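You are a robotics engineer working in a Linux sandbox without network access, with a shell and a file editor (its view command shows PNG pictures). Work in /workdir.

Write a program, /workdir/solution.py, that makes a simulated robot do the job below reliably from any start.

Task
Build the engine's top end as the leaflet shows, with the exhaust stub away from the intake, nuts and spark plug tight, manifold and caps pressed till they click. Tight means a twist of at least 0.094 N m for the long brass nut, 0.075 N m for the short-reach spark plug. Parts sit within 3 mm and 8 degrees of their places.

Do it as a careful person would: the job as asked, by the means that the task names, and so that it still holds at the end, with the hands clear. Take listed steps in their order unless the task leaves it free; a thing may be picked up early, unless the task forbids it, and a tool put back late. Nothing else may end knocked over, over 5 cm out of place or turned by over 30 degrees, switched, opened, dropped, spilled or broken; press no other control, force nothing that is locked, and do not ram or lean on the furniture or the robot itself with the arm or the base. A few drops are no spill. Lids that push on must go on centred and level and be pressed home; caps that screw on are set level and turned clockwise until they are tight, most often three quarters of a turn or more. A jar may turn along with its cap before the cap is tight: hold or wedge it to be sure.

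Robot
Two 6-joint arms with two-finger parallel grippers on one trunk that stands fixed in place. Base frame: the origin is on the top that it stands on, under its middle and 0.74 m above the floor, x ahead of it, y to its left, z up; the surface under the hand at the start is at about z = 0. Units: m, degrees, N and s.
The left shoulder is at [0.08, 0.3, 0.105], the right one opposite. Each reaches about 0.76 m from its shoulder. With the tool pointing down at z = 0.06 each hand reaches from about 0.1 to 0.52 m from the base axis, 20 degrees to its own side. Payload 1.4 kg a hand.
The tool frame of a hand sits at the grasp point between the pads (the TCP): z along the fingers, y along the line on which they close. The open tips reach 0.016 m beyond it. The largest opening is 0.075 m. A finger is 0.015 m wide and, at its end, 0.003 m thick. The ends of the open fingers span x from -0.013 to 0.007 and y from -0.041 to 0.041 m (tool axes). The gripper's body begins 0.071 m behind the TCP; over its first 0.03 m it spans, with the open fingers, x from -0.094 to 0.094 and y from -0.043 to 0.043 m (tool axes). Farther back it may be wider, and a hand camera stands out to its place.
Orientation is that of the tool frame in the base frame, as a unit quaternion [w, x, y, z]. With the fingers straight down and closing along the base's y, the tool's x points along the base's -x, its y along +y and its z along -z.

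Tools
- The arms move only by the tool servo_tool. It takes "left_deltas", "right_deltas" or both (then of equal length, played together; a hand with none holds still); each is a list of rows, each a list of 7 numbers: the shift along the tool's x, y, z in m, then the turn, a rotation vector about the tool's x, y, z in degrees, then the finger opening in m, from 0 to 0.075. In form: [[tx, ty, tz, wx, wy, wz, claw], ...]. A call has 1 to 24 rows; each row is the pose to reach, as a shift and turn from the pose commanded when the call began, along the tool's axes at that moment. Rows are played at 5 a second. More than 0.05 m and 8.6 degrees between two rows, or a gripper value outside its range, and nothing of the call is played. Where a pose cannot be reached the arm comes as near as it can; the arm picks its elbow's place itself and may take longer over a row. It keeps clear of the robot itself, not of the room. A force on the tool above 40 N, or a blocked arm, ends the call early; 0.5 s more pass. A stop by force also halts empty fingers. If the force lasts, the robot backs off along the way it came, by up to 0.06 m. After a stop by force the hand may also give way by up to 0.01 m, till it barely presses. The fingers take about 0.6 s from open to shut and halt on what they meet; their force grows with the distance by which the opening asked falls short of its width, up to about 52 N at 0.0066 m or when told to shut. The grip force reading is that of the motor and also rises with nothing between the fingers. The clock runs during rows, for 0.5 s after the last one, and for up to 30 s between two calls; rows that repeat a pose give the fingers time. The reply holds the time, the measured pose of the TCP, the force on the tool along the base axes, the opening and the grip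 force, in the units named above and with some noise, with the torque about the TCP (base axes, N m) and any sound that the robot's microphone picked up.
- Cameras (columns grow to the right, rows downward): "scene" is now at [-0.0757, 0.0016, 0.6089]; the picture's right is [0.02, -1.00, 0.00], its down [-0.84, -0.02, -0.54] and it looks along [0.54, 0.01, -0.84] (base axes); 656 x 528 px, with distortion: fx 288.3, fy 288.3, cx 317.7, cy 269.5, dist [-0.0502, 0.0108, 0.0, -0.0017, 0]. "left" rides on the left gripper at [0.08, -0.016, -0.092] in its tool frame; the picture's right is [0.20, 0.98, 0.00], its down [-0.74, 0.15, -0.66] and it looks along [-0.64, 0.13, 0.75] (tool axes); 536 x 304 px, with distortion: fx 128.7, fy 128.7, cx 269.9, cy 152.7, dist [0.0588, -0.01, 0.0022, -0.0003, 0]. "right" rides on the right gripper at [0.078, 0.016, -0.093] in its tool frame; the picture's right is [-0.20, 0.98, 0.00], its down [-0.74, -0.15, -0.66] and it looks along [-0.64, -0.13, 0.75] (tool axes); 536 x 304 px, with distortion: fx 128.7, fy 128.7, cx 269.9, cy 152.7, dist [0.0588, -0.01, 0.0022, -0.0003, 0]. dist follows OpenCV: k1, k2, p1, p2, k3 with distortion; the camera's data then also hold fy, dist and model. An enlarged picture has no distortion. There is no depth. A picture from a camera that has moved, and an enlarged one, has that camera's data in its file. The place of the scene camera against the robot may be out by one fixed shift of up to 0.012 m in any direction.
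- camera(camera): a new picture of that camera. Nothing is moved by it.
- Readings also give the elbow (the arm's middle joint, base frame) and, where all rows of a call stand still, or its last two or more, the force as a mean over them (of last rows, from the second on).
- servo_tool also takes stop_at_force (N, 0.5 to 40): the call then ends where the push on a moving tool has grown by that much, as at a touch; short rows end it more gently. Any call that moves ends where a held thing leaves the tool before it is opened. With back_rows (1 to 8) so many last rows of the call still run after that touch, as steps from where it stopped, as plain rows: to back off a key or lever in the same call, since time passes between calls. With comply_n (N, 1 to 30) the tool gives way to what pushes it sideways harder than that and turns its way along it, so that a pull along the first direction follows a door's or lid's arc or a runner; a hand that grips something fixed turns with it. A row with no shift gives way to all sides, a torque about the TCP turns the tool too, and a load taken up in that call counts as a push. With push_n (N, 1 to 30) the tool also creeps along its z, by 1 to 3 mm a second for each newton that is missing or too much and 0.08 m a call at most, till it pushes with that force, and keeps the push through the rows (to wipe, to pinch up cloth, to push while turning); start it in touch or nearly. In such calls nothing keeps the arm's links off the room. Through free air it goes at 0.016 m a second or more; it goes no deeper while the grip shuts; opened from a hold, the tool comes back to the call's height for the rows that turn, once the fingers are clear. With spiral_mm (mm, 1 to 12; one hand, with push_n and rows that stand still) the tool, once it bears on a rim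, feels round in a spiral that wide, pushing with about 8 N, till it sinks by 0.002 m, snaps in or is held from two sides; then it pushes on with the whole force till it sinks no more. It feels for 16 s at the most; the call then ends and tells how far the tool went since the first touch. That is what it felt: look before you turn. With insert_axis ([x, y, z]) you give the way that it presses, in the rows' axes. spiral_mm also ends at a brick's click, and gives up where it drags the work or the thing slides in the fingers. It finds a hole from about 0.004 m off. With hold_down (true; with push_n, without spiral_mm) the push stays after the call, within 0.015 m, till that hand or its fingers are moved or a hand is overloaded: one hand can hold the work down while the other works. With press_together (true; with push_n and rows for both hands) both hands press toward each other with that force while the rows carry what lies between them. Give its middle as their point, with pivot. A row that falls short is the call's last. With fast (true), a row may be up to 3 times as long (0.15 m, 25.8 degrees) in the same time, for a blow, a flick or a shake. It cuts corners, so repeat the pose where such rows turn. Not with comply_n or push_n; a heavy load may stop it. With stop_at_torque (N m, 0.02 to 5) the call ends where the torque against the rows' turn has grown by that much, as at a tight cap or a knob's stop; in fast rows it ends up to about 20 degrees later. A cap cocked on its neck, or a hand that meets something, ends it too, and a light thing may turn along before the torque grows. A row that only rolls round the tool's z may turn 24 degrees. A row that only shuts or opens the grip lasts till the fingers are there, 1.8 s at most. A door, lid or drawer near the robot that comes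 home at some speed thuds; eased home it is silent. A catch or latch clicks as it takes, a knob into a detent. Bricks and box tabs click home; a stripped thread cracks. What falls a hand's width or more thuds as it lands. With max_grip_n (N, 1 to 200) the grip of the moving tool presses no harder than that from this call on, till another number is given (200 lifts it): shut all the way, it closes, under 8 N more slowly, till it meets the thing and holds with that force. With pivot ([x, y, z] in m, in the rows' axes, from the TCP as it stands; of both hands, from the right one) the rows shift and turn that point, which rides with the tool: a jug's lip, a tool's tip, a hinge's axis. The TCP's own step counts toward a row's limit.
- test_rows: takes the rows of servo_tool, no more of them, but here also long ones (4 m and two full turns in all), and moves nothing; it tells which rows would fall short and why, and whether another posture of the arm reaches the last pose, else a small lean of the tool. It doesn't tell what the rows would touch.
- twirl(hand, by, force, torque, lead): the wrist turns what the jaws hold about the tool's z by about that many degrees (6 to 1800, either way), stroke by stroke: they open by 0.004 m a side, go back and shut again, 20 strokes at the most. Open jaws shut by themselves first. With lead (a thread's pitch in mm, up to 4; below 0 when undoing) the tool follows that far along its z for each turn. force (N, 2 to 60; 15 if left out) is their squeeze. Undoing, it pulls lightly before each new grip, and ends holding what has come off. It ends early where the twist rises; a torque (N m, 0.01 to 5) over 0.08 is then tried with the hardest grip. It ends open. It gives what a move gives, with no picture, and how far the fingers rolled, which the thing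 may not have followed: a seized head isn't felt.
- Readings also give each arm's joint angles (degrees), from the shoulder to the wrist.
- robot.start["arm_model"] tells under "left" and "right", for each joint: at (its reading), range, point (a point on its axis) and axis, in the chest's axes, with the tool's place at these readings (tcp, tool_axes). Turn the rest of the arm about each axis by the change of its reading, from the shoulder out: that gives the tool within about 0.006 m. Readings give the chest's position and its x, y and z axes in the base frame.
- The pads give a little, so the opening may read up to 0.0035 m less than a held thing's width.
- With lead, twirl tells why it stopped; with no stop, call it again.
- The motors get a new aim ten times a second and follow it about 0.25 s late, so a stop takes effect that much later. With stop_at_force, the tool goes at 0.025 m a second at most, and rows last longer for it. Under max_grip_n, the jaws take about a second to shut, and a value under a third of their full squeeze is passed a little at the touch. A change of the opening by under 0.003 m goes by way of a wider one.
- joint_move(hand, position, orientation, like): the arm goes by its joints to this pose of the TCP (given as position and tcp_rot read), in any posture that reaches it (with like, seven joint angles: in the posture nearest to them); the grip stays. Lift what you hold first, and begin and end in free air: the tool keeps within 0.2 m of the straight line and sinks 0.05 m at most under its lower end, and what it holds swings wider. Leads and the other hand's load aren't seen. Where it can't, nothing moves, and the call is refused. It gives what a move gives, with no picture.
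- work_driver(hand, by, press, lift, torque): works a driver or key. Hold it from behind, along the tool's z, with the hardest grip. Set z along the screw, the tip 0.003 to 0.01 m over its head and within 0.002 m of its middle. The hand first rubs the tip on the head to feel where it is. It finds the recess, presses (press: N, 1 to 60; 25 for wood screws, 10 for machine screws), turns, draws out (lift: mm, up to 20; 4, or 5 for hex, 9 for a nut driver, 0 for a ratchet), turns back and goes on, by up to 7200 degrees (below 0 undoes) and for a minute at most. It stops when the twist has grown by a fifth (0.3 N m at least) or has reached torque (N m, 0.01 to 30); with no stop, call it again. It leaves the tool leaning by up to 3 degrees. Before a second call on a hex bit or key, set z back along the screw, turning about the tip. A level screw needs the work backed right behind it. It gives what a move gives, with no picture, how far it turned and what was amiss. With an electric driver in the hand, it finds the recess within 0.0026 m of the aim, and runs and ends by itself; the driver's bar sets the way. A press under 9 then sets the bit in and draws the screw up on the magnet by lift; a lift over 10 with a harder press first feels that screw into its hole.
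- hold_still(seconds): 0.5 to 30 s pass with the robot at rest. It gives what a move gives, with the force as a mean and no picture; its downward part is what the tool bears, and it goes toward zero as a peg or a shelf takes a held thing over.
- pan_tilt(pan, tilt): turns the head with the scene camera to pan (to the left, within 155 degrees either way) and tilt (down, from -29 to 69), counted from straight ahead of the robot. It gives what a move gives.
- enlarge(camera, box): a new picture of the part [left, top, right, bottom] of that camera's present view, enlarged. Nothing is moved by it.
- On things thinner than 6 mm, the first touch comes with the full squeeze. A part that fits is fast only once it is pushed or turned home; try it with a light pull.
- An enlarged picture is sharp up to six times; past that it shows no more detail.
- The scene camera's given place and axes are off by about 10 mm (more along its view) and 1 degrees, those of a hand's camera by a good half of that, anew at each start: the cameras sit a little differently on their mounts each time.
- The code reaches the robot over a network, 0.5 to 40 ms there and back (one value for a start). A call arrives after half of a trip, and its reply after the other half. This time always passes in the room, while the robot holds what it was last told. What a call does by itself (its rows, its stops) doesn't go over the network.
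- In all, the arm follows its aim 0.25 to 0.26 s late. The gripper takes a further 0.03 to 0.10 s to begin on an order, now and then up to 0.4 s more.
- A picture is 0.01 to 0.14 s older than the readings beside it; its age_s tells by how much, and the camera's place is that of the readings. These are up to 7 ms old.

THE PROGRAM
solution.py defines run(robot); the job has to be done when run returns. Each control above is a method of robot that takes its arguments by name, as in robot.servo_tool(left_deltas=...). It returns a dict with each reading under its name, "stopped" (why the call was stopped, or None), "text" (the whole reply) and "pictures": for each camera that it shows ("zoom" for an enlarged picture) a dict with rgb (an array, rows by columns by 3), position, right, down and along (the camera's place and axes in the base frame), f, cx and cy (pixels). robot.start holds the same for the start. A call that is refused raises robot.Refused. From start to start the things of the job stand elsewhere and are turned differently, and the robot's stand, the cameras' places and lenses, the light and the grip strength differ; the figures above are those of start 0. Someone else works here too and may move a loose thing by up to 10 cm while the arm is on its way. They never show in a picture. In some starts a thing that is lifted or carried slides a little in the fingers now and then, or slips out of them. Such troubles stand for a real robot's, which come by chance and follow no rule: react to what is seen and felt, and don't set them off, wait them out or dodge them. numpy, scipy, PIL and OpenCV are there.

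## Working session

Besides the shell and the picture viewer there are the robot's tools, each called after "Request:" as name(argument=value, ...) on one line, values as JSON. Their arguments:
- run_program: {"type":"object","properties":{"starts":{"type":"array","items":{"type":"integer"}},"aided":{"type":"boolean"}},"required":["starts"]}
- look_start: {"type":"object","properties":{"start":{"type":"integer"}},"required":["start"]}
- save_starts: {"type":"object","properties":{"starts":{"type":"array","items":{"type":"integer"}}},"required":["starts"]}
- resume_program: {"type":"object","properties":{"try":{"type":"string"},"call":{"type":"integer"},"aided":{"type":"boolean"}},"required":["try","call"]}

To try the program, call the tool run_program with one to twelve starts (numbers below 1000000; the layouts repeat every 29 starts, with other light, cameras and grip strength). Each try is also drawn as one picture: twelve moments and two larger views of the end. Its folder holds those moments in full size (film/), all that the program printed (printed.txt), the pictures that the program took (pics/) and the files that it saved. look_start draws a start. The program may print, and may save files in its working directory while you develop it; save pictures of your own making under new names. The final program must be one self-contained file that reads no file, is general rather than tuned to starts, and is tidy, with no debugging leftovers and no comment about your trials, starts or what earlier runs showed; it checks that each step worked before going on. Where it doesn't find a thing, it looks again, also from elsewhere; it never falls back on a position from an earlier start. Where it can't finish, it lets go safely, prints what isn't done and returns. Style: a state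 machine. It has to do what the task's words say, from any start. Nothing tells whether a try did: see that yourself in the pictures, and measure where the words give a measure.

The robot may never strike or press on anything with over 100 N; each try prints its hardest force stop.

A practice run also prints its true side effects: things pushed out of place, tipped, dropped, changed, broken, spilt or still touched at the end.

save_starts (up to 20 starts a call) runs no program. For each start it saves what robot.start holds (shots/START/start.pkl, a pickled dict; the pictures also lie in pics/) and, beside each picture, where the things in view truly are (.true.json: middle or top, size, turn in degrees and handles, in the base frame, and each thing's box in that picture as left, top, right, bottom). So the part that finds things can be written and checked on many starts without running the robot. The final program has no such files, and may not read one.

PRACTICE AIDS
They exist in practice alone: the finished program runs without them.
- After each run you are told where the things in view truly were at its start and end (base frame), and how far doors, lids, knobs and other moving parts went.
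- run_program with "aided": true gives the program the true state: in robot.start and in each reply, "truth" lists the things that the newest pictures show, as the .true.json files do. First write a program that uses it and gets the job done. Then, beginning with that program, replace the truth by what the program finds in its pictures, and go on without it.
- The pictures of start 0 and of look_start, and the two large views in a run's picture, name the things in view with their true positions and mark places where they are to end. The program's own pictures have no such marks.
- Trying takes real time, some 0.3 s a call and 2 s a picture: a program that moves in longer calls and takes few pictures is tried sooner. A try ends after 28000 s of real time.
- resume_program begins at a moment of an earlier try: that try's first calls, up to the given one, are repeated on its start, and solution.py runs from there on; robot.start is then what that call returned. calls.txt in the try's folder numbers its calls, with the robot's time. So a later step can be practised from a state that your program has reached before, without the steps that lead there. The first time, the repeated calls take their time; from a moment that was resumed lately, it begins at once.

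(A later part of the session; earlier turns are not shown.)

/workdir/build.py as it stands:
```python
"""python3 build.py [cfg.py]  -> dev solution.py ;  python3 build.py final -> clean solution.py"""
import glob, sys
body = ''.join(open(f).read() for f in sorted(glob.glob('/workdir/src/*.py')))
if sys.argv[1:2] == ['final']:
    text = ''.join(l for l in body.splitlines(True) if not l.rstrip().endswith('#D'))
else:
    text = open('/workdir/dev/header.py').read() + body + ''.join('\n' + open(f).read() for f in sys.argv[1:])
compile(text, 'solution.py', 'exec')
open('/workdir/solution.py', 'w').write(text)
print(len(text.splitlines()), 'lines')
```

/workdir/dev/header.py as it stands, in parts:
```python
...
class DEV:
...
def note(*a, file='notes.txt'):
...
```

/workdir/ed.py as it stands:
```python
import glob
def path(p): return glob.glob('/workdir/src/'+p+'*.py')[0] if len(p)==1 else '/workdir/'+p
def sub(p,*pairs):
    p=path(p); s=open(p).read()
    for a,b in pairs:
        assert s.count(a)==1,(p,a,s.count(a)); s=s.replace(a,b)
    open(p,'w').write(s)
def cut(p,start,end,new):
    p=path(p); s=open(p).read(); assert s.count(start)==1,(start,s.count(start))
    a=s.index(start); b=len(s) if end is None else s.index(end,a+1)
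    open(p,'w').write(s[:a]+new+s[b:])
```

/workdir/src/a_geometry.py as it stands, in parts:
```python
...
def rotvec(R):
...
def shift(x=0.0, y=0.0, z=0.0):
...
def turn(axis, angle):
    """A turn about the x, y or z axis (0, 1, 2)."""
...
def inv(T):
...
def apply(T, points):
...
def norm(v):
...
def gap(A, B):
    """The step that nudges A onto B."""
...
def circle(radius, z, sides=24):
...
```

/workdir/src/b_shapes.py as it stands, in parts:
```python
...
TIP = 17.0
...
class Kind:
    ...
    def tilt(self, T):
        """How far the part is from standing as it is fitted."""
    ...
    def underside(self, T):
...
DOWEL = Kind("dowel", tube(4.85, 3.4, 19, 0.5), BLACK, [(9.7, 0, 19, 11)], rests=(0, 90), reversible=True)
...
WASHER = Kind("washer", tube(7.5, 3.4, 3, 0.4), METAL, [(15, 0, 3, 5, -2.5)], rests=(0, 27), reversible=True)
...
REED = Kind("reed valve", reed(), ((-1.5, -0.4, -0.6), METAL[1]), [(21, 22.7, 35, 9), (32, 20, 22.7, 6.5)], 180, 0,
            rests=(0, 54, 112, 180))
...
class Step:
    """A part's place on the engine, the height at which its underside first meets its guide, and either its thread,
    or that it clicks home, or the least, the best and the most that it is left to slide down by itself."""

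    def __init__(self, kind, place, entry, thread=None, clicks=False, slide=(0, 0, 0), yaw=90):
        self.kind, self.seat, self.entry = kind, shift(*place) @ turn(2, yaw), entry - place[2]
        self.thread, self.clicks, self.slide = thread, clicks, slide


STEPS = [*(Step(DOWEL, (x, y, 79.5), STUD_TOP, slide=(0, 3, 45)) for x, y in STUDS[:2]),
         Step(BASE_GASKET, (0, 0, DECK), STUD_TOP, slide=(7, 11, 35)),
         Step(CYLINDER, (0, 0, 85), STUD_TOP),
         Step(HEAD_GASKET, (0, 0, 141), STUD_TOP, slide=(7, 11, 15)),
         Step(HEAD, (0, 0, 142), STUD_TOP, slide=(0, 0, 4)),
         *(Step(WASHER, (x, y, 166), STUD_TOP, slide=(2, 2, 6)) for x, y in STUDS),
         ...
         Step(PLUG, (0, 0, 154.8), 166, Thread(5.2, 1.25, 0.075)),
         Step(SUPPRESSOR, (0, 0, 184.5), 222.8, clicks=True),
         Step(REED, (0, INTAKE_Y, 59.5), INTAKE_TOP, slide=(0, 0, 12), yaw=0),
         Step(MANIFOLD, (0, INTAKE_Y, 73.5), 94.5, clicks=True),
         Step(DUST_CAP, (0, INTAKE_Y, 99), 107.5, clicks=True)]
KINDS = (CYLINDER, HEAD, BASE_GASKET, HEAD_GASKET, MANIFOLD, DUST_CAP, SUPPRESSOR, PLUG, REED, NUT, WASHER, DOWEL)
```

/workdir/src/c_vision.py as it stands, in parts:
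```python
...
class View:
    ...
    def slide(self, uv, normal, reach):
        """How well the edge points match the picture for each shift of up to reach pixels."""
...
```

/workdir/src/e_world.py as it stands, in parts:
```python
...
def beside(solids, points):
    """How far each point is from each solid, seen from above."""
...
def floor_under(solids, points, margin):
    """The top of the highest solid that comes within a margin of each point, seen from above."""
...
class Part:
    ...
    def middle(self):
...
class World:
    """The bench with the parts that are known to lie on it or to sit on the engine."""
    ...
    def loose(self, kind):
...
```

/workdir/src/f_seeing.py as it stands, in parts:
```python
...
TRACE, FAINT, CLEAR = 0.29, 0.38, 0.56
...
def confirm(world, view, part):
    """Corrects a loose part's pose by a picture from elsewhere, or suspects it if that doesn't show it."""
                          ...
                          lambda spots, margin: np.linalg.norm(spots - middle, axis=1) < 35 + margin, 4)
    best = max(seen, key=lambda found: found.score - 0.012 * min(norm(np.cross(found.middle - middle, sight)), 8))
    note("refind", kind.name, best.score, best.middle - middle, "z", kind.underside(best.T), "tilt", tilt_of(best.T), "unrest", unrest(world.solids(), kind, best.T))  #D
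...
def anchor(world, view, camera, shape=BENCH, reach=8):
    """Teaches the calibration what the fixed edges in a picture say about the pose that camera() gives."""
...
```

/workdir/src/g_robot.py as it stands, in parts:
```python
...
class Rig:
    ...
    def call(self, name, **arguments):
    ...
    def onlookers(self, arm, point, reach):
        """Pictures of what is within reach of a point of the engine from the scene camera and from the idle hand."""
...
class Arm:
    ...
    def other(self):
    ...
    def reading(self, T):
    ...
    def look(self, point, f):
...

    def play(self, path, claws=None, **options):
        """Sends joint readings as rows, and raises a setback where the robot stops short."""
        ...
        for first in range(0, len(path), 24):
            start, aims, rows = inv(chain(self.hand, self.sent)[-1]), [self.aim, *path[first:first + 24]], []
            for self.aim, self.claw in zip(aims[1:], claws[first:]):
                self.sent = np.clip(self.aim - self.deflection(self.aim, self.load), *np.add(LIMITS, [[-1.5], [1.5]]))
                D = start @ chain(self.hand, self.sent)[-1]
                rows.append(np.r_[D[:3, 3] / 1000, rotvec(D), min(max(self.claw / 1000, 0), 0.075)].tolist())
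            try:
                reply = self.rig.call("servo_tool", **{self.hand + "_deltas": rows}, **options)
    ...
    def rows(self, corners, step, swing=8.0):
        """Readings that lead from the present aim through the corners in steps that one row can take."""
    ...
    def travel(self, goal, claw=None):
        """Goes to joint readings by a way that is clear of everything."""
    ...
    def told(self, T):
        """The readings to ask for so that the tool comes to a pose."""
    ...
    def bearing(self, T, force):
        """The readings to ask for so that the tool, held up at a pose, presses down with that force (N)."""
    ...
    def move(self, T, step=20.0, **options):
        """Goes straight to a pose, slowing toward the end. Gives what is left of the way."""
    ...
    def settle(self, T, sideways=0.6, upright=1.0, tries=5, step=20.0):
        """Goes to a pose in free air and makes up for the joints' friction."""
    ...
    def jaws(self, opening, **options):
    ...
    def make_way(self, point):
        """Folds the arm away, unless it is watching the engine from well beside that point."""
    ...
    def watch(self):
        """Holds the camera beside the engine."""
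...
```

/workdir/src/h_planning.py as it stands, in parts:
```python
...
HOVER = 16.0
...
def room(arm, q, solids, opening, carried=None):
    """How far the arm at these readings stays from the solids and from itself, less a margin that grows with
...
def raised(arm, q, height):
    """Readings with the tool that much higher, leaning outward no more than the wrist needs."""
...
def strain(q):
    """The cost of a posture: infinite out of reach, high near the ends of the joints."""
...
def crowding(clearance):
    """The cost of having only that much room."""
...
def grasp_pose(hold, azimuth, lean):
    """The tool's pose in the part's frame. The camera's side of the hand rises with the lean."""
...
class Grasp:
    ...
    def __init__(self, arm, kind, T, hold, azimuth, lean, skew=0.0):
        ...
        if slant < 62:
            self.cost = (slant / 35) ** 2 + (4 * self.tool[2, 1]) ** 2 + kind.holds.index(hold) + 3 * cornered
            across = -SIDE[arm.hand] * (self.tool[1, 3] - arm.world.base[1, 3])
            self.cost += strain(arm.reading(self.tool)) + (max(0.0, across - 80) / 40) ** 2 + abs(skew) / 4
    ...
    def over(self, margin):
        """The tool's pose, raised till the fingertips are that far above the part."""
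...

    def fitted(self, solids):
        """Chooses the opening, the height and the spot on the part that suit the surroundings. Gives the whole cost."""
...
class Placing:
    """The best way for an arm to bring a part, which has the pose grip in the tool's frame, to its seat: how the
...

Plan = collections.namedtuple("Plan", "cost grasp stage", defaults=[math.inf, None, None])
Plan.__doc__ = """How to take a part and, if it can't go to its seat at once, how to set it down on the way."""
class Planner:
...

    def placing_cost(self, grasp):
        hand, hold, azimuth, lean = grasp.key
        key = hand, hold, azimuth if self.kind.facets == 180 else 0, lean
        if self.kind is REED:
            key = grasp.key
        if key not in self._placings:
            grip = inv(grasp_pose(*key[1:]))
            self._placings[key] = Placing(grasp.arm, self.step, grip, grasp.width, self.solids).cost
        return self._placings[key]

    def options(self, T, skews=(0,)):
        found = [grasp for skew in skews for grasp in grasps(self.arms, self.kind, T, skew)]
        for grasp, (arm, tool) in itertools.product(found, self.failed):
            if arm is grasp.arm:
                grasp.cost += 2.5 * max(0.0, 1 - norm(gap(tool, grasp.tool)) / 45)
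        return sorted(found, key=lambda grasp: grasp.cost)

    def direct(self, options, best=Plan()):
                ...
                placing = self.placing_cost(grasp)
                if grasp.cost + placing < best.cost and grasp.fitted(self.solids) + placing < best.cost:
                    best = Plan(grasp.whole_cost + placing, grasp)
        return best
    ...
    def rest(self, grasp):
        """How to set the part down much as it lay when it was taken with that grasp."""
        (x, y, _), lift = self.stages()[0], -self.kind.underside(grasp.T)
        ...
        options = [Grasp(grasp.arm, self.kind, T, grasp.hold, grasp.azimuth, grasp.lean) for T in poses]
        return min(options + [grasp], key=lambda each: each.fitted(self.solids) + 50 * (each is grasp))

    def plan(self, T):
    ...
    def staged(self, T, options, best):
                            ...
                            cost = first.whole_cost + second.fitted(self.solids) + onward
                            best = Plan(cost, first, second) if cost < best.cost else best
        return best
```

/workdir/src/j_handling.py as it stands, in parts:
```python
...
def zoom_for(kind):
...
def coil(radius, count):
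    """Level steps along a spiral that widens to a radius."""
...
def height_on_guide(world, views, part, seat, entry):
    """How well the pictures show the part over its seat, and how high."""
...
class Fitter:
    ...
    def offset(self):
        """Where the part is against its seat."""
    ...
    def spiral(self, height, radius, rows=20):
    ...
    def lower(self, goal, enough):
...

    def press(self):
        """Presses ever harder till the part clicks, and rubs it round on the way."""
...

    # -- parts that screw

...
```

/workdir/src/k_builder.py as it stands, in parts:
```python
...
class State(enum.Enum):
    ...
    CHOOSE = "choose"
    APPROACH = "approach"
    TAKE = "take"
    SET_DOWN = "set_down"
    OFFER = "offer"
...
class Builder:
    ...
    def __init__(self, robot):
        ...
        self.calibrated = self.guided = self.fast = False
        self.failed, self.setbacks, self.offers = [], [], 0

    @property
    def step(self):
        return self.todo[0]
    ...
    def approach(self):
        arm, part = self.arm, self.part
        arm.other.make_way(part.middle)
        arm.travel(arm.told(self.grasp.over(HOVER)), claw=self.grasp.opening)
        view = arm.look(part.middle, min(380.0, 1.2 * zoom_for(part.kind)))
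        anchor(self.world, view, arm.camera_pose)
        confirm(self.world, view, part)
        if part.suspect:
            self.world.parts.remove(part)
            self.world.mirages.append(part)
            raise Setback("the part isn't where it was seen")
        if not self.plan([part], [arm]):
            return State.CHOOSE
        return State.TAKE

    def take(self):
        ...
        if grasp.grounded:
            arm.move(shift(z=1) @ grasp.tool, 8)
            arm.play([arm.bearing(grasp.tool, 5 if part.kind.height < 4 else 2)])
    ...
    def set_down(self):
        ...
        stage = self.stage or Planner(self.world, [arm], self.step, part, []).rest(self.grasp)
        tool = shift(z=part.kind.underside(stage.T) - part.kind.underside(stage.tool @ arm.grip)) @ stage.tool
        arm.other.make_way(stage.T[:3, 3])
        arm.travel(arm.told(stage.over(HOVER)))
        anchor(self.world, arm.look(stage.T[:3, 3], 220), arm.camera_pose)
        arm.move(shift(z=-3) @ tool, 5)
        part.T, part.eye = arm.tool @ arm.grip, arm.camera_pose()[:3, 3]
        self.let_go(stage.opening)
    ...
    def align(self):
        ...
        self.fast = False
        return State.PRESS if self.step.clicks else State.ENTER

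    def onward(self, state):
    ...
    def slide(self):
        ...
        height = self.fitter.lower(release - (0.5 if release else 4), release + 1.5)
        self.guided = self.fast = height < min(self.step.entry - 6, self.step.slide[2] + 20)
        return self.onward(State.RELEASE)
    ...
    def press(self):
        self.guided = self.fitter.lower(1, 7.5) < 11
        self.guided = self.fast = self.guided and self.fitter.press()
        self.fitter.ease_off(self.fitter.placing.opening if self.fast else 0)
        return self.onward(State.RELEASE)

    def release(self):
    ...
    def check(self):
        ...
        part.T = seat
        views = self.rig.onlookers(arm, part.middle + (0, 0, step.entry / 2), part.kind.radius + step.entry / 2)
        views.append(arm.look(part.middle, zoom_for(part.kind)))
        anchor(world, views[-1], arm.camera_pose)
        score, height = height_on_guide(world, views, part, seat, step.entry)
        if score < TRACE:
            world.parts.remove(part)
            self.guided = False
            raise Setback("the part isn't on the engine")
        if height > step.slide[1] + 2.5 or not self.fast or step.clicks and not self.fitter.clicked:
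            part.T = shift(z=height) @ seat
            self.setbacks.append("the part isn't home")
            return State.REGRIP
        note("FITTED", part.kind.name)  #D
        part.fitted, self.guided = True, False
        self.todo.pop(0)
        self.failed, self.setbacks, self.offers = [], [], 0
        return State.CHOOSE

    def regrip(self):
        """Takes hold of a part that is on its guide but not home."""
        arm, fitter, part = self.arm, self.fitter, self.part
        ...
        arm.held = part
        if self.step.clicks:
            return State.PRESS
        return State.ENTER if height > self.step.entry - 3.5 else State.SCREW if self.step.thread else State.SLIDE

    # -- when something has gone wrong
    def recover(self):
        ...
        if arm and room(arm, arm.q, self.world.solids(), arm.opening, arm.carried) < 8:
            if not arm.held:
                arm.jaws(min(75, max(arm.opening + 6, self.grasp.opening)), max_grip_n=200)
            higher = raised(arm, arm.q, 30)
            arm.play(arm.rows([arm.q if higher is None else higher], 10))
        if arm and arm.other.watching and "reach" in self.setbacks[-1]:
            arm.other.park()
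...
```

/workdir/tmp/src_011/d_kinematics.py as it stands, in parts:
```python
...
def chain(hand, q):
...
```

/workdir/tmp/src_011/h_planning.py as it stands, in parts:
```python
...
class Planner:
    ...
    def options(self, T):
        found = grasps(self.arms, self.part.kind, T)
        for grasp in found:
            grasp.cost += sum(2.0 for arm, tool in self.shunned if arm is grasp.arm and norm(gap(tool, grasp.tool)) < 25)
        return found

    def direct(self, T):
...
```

```bash
cd /workdir && cp -r src src_017 && cat > tmp/e.py <<'E'
from ed import *
sub('b', ('''    """A part's place on the engine, the height at which its underside first meets its guide, and either its thread,
    or that it clicks home, or the least, the best and the most that it is left to slide down by itself."""

    def __init__(self, kind, place, entry, thread=None, clicks=False, slide=(0, 0, 0), yaw=90):''',
'''    """A part's place on the engine, the height at which its underside first meets its guide, and either its thread
    or the least, the best and the most that it is left to slide down by itself. A part that clicks home is pressed on
    its top with the fingertips so far apart."""

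    def __init__(self, kind, place, entry, thread=None, slide=(0, 0, 0), tips=None, yaw=90):'''),
 ('self.thread, self.clicks, self.slide = thread, clicks, slide', 'self.thread, self.slide, self.tips, self.clicks = thread, slide, tips, tips is not None'),
 ('222.8, clicks=True)', '222.8, slide=(3, 3, 11), tips=0)'), ('94.5, clicks=True)', '94.5, slide=(2, 2, 6), tips=20)'), ('107.5, clicks=True)', '107.5, slide=(3, 3, 3), tips=0)'))
sub('f', ('''    best = max(seen, key=lambda found: found.score - 0.012 * min(norm(np.cross(found.middle - middle, sight)), 8))''',
 '''    best = max(seen, key=lambda found: found.score + 0.025 * (found is seen[0])
               - 0.012 * min(norm(np.cross(found.middle - middle, sight)), 8))'''))
sub('g', ('''                D = start @ chain(self.hand, self.sent)[-1]
                rows.append(np.r_[D[:3, 3] / 1000, rotvec(D), min(max(self.claw / 1000, 0), 0.075)].tolist())
''', '''                rows.append(self._row(start, self.sent, self.claw))
'''), ('''start, aims, rows = inv(chain(self.hand, self.sent)[-1]), [self.aim''', '''start, aims, rows = self.sent, [self.aim'''),
 ('''    def play(self, path, claws=None, **options):''', '''    def _row(self, start, q, claw):
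        D = inv(chain(self.hand, start)[-1]) @ chain(self.hand, q)[-1]
        return np.r_[D[:3, 3] / 1000, rotvec(D), min(max(claw / 1000, 0), 0.075)].tolist()

    def allows(self, T, claw):
        """Whether the robot, which keeps its arms well off its body, lets the tool go to a pose and a little round it."""
        goal = self.reading(T)
        if abs(goal[0]) < 50 and goal[1] > 0 and goal[2] < 35:
            return True
        corners = [self.aim, *(np.r_[q[0], -20, 0, 60, 0, q[5]] for q in (self.aim, goal)), goal]
        way = [q for a, b in zip(corners, corners[1:]) for q in np.linspace(a, b, 7)[1:]]
        ring = [q for aside in circle(3, -4, 4) if (q := self.reading(shift(*aside) @ T)) is not None]
        try:
            text = self.rig.call("test_rows", **{self.hand + "_deltas": [self._row(self.sent, q, claw) for q in way + ring]})["text"]
        except Setback:
            return True
        note("tested", self.hand, goal, text[:170])  #D
        return "robot's body" not in text or max(map(int, re.findall(r"\\d+", text.split("(")[0])), default=0) < len(way)

    def play(self, path, claws=None, **options):'''))
sub('h', ('''            self.cost = (slant / 35) ** 2 + (4 * self.tool[2, 1]) ** 2 + kind.holds.index(hold) + 3 * cornered
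''', '''            edge_on = kind is WASHER and lean < -35
            self.cost = (slant / 35) ** 2 + (4 * self.tool[2, 1]) ** 2 + kind.holds.index(hold) + 3 * cornered + 4 * edge_on
'''),
 ('''    def fitted(self, solids):''', '''    @functools.cached_property
    def allowed(self):
        return self.arm.allows(self.tool, self.opening)

    def fitted(self, solids):'''),
 ('''    def placing_cost(self, grasp):
        hand, hold, azimuth, lean = grasp.key
        key = hand, hold, azimuth if self.kind.facets == 180 else 0, lean
        if self.kind is REED:
            key = grasp.key
        if key not in self._placings:
            grip = inv(grasp_pose(*key[1:]))
            self._placings[key] = Placing(grasp.arm, self.step, grip, grasp.width, self.solids).cost
        return self._placings[key]
''', '''    def placing_cost(self, grasp):
        """The reed valve's flange hides how it is turned, so a grasp of it is the better the more turns it suits."""
        def cost(azimuth):
            key = hand, hold, azimuth, lean
            if key not in self._placings:
                self._placings[key] = Placing(grasp.arm, self.step, inv(grasp_pose(*key[1:])), grasp.width, self.solids).cost
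            return self._placings[key]

        hand, hold, turned, lean = grasp.key
        if self.kind is REED:
            return cost(turned) + np.mean([min(cost(azimuth), 12) for azimuth in range(15, 180, 30)]) - 2
        return cost(turned if self.kind.facets == 180 else 0)
'''),
 ('''        for grasp, (arm, tool) in itertools.product(found, self.failed):
            if arm is grasp.arm:
                grasp.cost += 2.5 * max(0.0, 1 - norm(gap(tool, grasp.tool)) / 45)
''', '''        for grasp in found:
            alike = [1 - norm(gap(tool, grasp.tool)) / 60 for arm, tool in self.failed if arm is grasp.arm]
            grasp.cost += 2.5 * np.maximum(alike, 0).sum() ** 2
'''),
 ('''                if grasp.cost + placing < best.cost and grasp.fitted(self.solids) + placing < best.cost:
''', '''                if grasp.cost + placing < best.cost and grasp.fitted(self.solids) + placing < best.cost and grasp.allowed:
'''),
 ('''best = Plan(cost, first, second) if cost < best.cost else best''', '''best = Plan(cost, first, second) if cost < best.cost and first.allowed else best'''),
 ('''        """How to set the part down much as it lay when it was taken with that grasp."""''', '''        """How to set the part down where, or else much as, it lay when it was taken with that grasp."""'''),
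 ('''each.fitted(self.solids) + 50 * (each is grasp))''', '''each.fitted(self.solids) + 3 * (each is not grasp))'''),
 ('''Plan = collections.namedtuple("Plan"''', '''def dragging(world, arms, part):
    """For a flat part that lies close by a wall: an arm, the tool's pose with the shut fingertips on the part, and a
    level step that draws it into the open. Else None."""
    solids, level, steps = world.solids(but=part), part.kind.underside(part.T), circle(16, 0, 16)
    walls, options = solids[solids[:, 7] > level + 1.5], []
    if part.kind is not WASHER or part.kind.tilt(part.T) > 10 or beside(walls, part.middle[None]).min() > 14:
        return None
    free = sum(np.minimum(beside(walls, part.middle + share * steps).min(0), 25) for share in (0.5, 1))
    step = steps[np.argmax(free + floor_under(solids, part.middle + steps, -3).clip(max=level))]
    for arm, yaw in itertools.product(arms, range(0, 360, 15)):
        tool = shift(*part.middle + 0.15 * step + part.kind.middle) @ turn(2, yaw) @ DOWN @ shift(z=-TIP)
        q = arm.reading(tool)
        if strain(q) < math.inf:
            options.append((strain(q) + crowding(room(arm, q, walls, 0) - 2), arm, tool, step))
    cost, *best = min(options, key=lambda each: each[0], default=[math.inf])
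    return best if cost < math.inf else None


Plan = collections.namedtuple("Plan"'''))
cut('j', '    def press(self):', '    # -- parts that screw', '''    def press(self, height):
        """Presses ever harder with the fingertips on the part, which stands free at a height, till it clicks."""
        arm, tool = self.arm, self.tool(0)
        tip = apply(tool, (np.clip(-100 * tool[2, 0], -5.5, 5.5), 0, TIP - 1))
        tool = shift(*apply(self.seat, (0, 0, height + self.step.kind.height)) - tip) @ tool
        arm.jaws(self.step.tips)
        arm.settle(shift(z=5) @ tool, 0.8, 2.0, 3)
        arm.move(shift(z=-2) @ tool, 4)
        for force in (6, 10, 14, 18, 22):
            if not self.clicked:
                arm.play(arm.rows([arm.bearing(tool, force)], 6, 3))
                note("press", force, gap(tool, arm.tool))  #D
        arm.play(arm.rows([arm.told(tool), arm.told(shift(z=8) @ tool)], 6, 3))
        return self.clicked

''')
sub('k', ('''    APPROACH = "approach"
''', '''    APPROACH = "approach"
    DRAG = "drag"
'''),
 ('''        arm.other.make_way(part.middle)
        arm.travel(arm.told(self.grasp.over(HOVER)), claw=self.grasp.opening)
        view = arm.look(part.middle, min(380.0, 1.2 * zoom_for(part.kind)))
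        anchor(self.world, view, arm.camera_pose)
        confirm(self.world, view, part)
        if part.suspect:
''', '''        self.failed += [(arm, self.grasp.tool)] * 2
        arm.other.make_way(part.middle)
        arm.travel(arm.told(self.grasp.over(HOVER)), claw=self.grasp.opening)
        del self.failed[-2:]
        if not self.sighted():
'''),
 ('''        if not self.plan([part], [arm]):
            return State.CHOOSE
        return State.TAKE
''', '''        if self.drags < 3 and dragging(self.world, [arm], part):
            return State.DRAG
        return State.TAKE if self.plan([part], [arm]) else State.CHOOSE

    def sighted(self):
        """Whether the hand's camera shows the part, at once or from a little higher."""
        arm, part = self.arm, self.part
        for higher in (raised(arm, arm.aim, 12), None):
            view = arm.look(part.middle, min(380.0, 1.2 * zoom_for(part.kind)))
            anchor(self.world, view, arm.camera_pose)
            confirm(self.world, view, part)
            if not part.suspect or higher is None:
                return not part.suspect
            arm.play(arm.rows([higher], 5) + [higher] * 4)

    def drag(self):
        """Draws a washer away from what it lies against, so that the fingers get round it."""
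        arm, tool, step = dragging(self.world, [self.arm], self.part)
        self.drags += 1
        arm.travel(arm.told(shift(z=HOVER) @ tool), claw=0)
        anchor(self.world, arm.look(self.part.middle, 380), arm.camera_pose)
        arm.settle(shift(z=8) @ tool, 1.0, 3.0, 3)
        arm.move(shift(z=-2) @ tool, 5)
        arm.play([arm.bearing(shift(*share * step) @ tool, 3) for share in np.linspace(0, 1.25, 8)])
        note("dragged", gap(tool, arm.tool), step)  #D
        self.part.T = shift(*gap(tool, arm.tool)[:2]) @ self.part.T
        arm.move(shift(*step[:2], HOVER) @ tool, 10)
        return State.CHOOSE
'''),
 ('''arm.move(shift(z=1) @ grasp.tool, 8)''', '''arm.move(shift(z=-1.5) @ grasp.tool, 8)'''),
 ('''        tool = shift(z=part.kind.underside(stage.T) - part.kind.underside(stage.tool @ arm.grip)) @ stage.tool
''', '''        held, kind = stage.tool @ arm.grip, part.kind
        tool = shift(*(stage.T - held)[:2, 3], kind.underside(stage.T) - kind.underside(held)) @ stage.tool
'''),
 ('''        arm.move(shift(z=-3) @ tool, 5)
''', '''        arm.settle(shift(z=gap(stage.tool, stage.over(HOVER))[2]) @ tool, 1.0, 3.0, 3)
        arm.move(shift(z=-2) @ tool, 5)
'''),
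 ('''        return State.PRESS if self.step.clicks else State.ENTER
''', '''        return State.ENTER
'''),
 ('''height < min(self.step.entry - 6, self.step.slide[2] + 20)''', '''height < min(max(self.step.entry - 6, release + 2), self.step.slide[2] + 20)'''),
 ('''        self.guided = self.fitter.lower(1, 7.5) < 11
        self.guided = self.fast = self.guided and self.fitter.press()
        self.fitter.ease_off(self.fitter.placing.opening if self.fast else 0)
        return self.onward(State.RELEASE)
''', '''        fitter = self.fitter
        self.fast = False
        self.fast = fitter.press(gap(fitter.seat, self.part.T)[2])
        self.arm.claw = fitter.placing.opening
        self.arm.move(fitter.hover, 10)
        return State.CHECK
'''),
 ('''        if height > step.slide[1] + 2.5 or not self.fast or step.clicks and not self.fitter.clicked:
            part.T = shift(z=height) @ seat
            self.setbacks.append("the part isn't home")
            return State.REGRIP
        note("FITTED", part.kind.name)  #D
        part.fitted, self.guided = True, False
        self.todo.pop(0)
        self.failed, self.setbacks, self.offers = [], [], 0
''', '''        part.T = shift(z=height) @ seat
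        if height > step.slide[1] + 2.5 or not self.fast:
            self.setbacks.append("the part isn't home")
            return State.REGRIP
        if step.clicks and not self.fitter.clicked:
            return State.PRESS
        note("FITTED", part.kind.name)  #D
        part.T, part.fitted, self.guided = seat, True, False
        self.todo.pop(0)
        self.failed, self.setbacks, self.offers, self.drags = [], [], 0, 0
'''),
 ('''        self.failed, self.setbacks, self.offers = [], [], 0

    @property
    def step''', '''        self.failed, self.setbacks, self.offers, self.drags = [], [], 0, 0

    @property
    def step'''),
 ('''        views = self.rig.onlookers(arm, part.middle + (0, 0, step.entry / 2), part.kind.radius + step.entry / 2)
        views.append(arm.look(part.middle, zoom_for(part.kind)))
        anchor(world, views[-1], arm.camera_pose)
        score, height = height_on_guide(world, views, part, seat, step.entry)
        if score < TRACE:
''', '''        spot, reach = part.middle + (0, 0, step.entry / 2), part.kind.radius + step.entry / 2
        least = TRACE if part.kind is DOWEL else 0.45
        views = self.rig.onlookers(arm, spot, reach) + [arm.look(part.middle, zoom_for(part.kind))]
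        anchor(world, views[-1], arm.camera_pose)
        score, height = height_on_guide(world, views, part, seat, step.entry)
        if score < least:
            arm.watch()
            views = self.rig.onlookers(arm, spot, reach) + [arm.look(spot, 38000 / reach)]
            score, height = height_on_guide(world, views, part, seat, step.entry)
        if score < least:
'''),
 ('''        if self.step.clicks:
            return State.PRESS
        return State.ENTER''', '''        if self.step.clicks:
            self.guided = False
            return self.onward(State.OFFER)
        return State.ENTER'''),
 ('''            if not arm.held:
                arm.jaws(min(75, max(arm.opening + 6, self.grasp.opening)), max_grip_n=200)
            higher = raised(arm, arm.q, 30)
            arm.play(arm.rows([arm.q if higher is None else higher], 10))
''', '''            if not arm.held:
                arm.claw = max(arm.opening + 6, self.grasp.opening)
            higher = raised(arm, arm.q, 30)
            arm.play(arm.rows([arm.q, arm.q if higher is None else higher], 10))
'''))
E
PYTHONPATH=. python3 tmp/e.py; head -22 src/a_geometry.py; python3 --version
```

```text
"""Builds the top end of the engine. Lengths are in millimetres, angles in degrees."""
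import collections
import copy
import enum
import itertools
import math
import re

import cv2
import numpy as np

cv2.setNumThreads(1)


# ---------------------------------------------------------------- poses

def rot(vector):
    """The rotation matrix of a rotation vector."""
    return cv2.Rodrigues(np.radians(np.asarray(vector, float)))[0]


def rotvec(R):
Python 3.13.15
```

```bash
cd /workdir && sed -i 's/^import itertools$/import functools\nimport itertools/' src/a_geometry.py && cp dev/cfg.py dev/full.py && cat > dev/cfg.py <<'E'
def trial(self):
    f, arm, entry = self.fitter, self.arm, self.step.entry
    def home(): arm.move(f.tool(entry + 6), 6)
    def start(d):
        f.aside = np.array(d, float); arm.settle(f.tool(entry + 3), 0.6, 1.5, 3); o = f.offset[:2]; arm.move(f.tool(entry - 5), 3); return o
    def sunk(): return entry - f.offset[2]
    def A(): arm.play([arm.told(T) for T in (*f.spiral(entry - 3.5, 4), f.tool(entry - 5), f.tool(entry - 7))])
    def B():
        h = f.offset[2]; arm.play([arm.bearing(f.tool(h, a), 2) for a in coil(6, 22)] + [arm.bearing(f.tool(h - 2), 3)] * 2)
    def C():
        h = f.offset[2]; arm.play([arm.bearing(f.tool(h, a), 4.5 if k % 2 else -0.5) for k, a in enumerate(coil(5, 22))] + [arm.bearing(f.tool(h - 2), 3)] * 2)
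    def D():
        h = f.offset[2]
        for k in range(16):
            a = 0.9 * math.sqrt(k + 1.5) * turn(2, 137.5 * k)[:2, 0]
            arm.play([arm.told(f.tool(h + dz, a)) for dz in (2.5, 2, 0)] + [arm.bearing(f.tool(h - 1, a), 3)])
            if sunk() > 3: break
        note('pecks', k + 1)
    def tug():
        h = f.offset[2]; o = []
        for a in ((0, 6), (0, -6)): arm.play([arm.told(f.tool(h - 1, a))] * 2); o.append(f.offset[1])
        arm.play([arm.told(f.tool(h))]); note('tug', h - entry, o[0] - o[1])
    f.aside = np.zeros(2); arm.settle(f.tool(entry + 5)); tug()
    for d in itertools.product((-1.5, 0, 1.5), repeat=2):
        o = start(d); note('MAP', o, sunk(), f.offset[:2])
        if sunk() > 3 and d[0] == 0: tug()
        home()
    for az in range(0, 360, 72):
        for s in (A, B, C, D):
            start(2.6 * turn(2, az)[:2, 0]); first = sunk()
            if first < 3: s()
            note('TRY', s.__name__, az, first, sunk(), f.offset[:2]); home()
    raise TimeoutError('done')
def run(robot):
    b = Builder(robot); DEV.limit = 1000
    Builder.search = lambda self: State.CHOOSE
    if DEV.start in (5, 7, 11):
        b.todo = STEPS[6:7]
        def search(self):
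            ws = [p for p in self.world.loose(WASHER) if not 15 < p.middle[0] < 28 or p.middle[2] > 13]
            self.world.parts = [p for p in self.world.parts if p not in ws]; return State.CHOOSE
        Builder.search = search; World.complete = True
        Builder.align = lambda self: State.DONE
    elif DEV.start in (2, 8, 15):
        b.todo = STEPS[1:2] if DEV.start == 15 else STEPS[:1]; Builder.enter = trial
    else: b.todo = STEPS[16:]
    try:
        b.work(State.WAKE)
    except Exception: note(traceback.format_exc()); print(traceback.format_exc()[-200:])
E
python3 build.py dev/cfg.py && python3 dev/names.py
```

```text
2663 lines
undefined set()
unused ['__add__', '__init__', '__radd__', 'align', 'approach', 'check', 'choose', 'drag', 'extra', 'finish', 'io', 'marks', 'offer', 'peer', 'persistent_id', 'persistent_load', 'regrip', 'restore', 'screw', 'survey', 'tag', 'take', 'wake']
```

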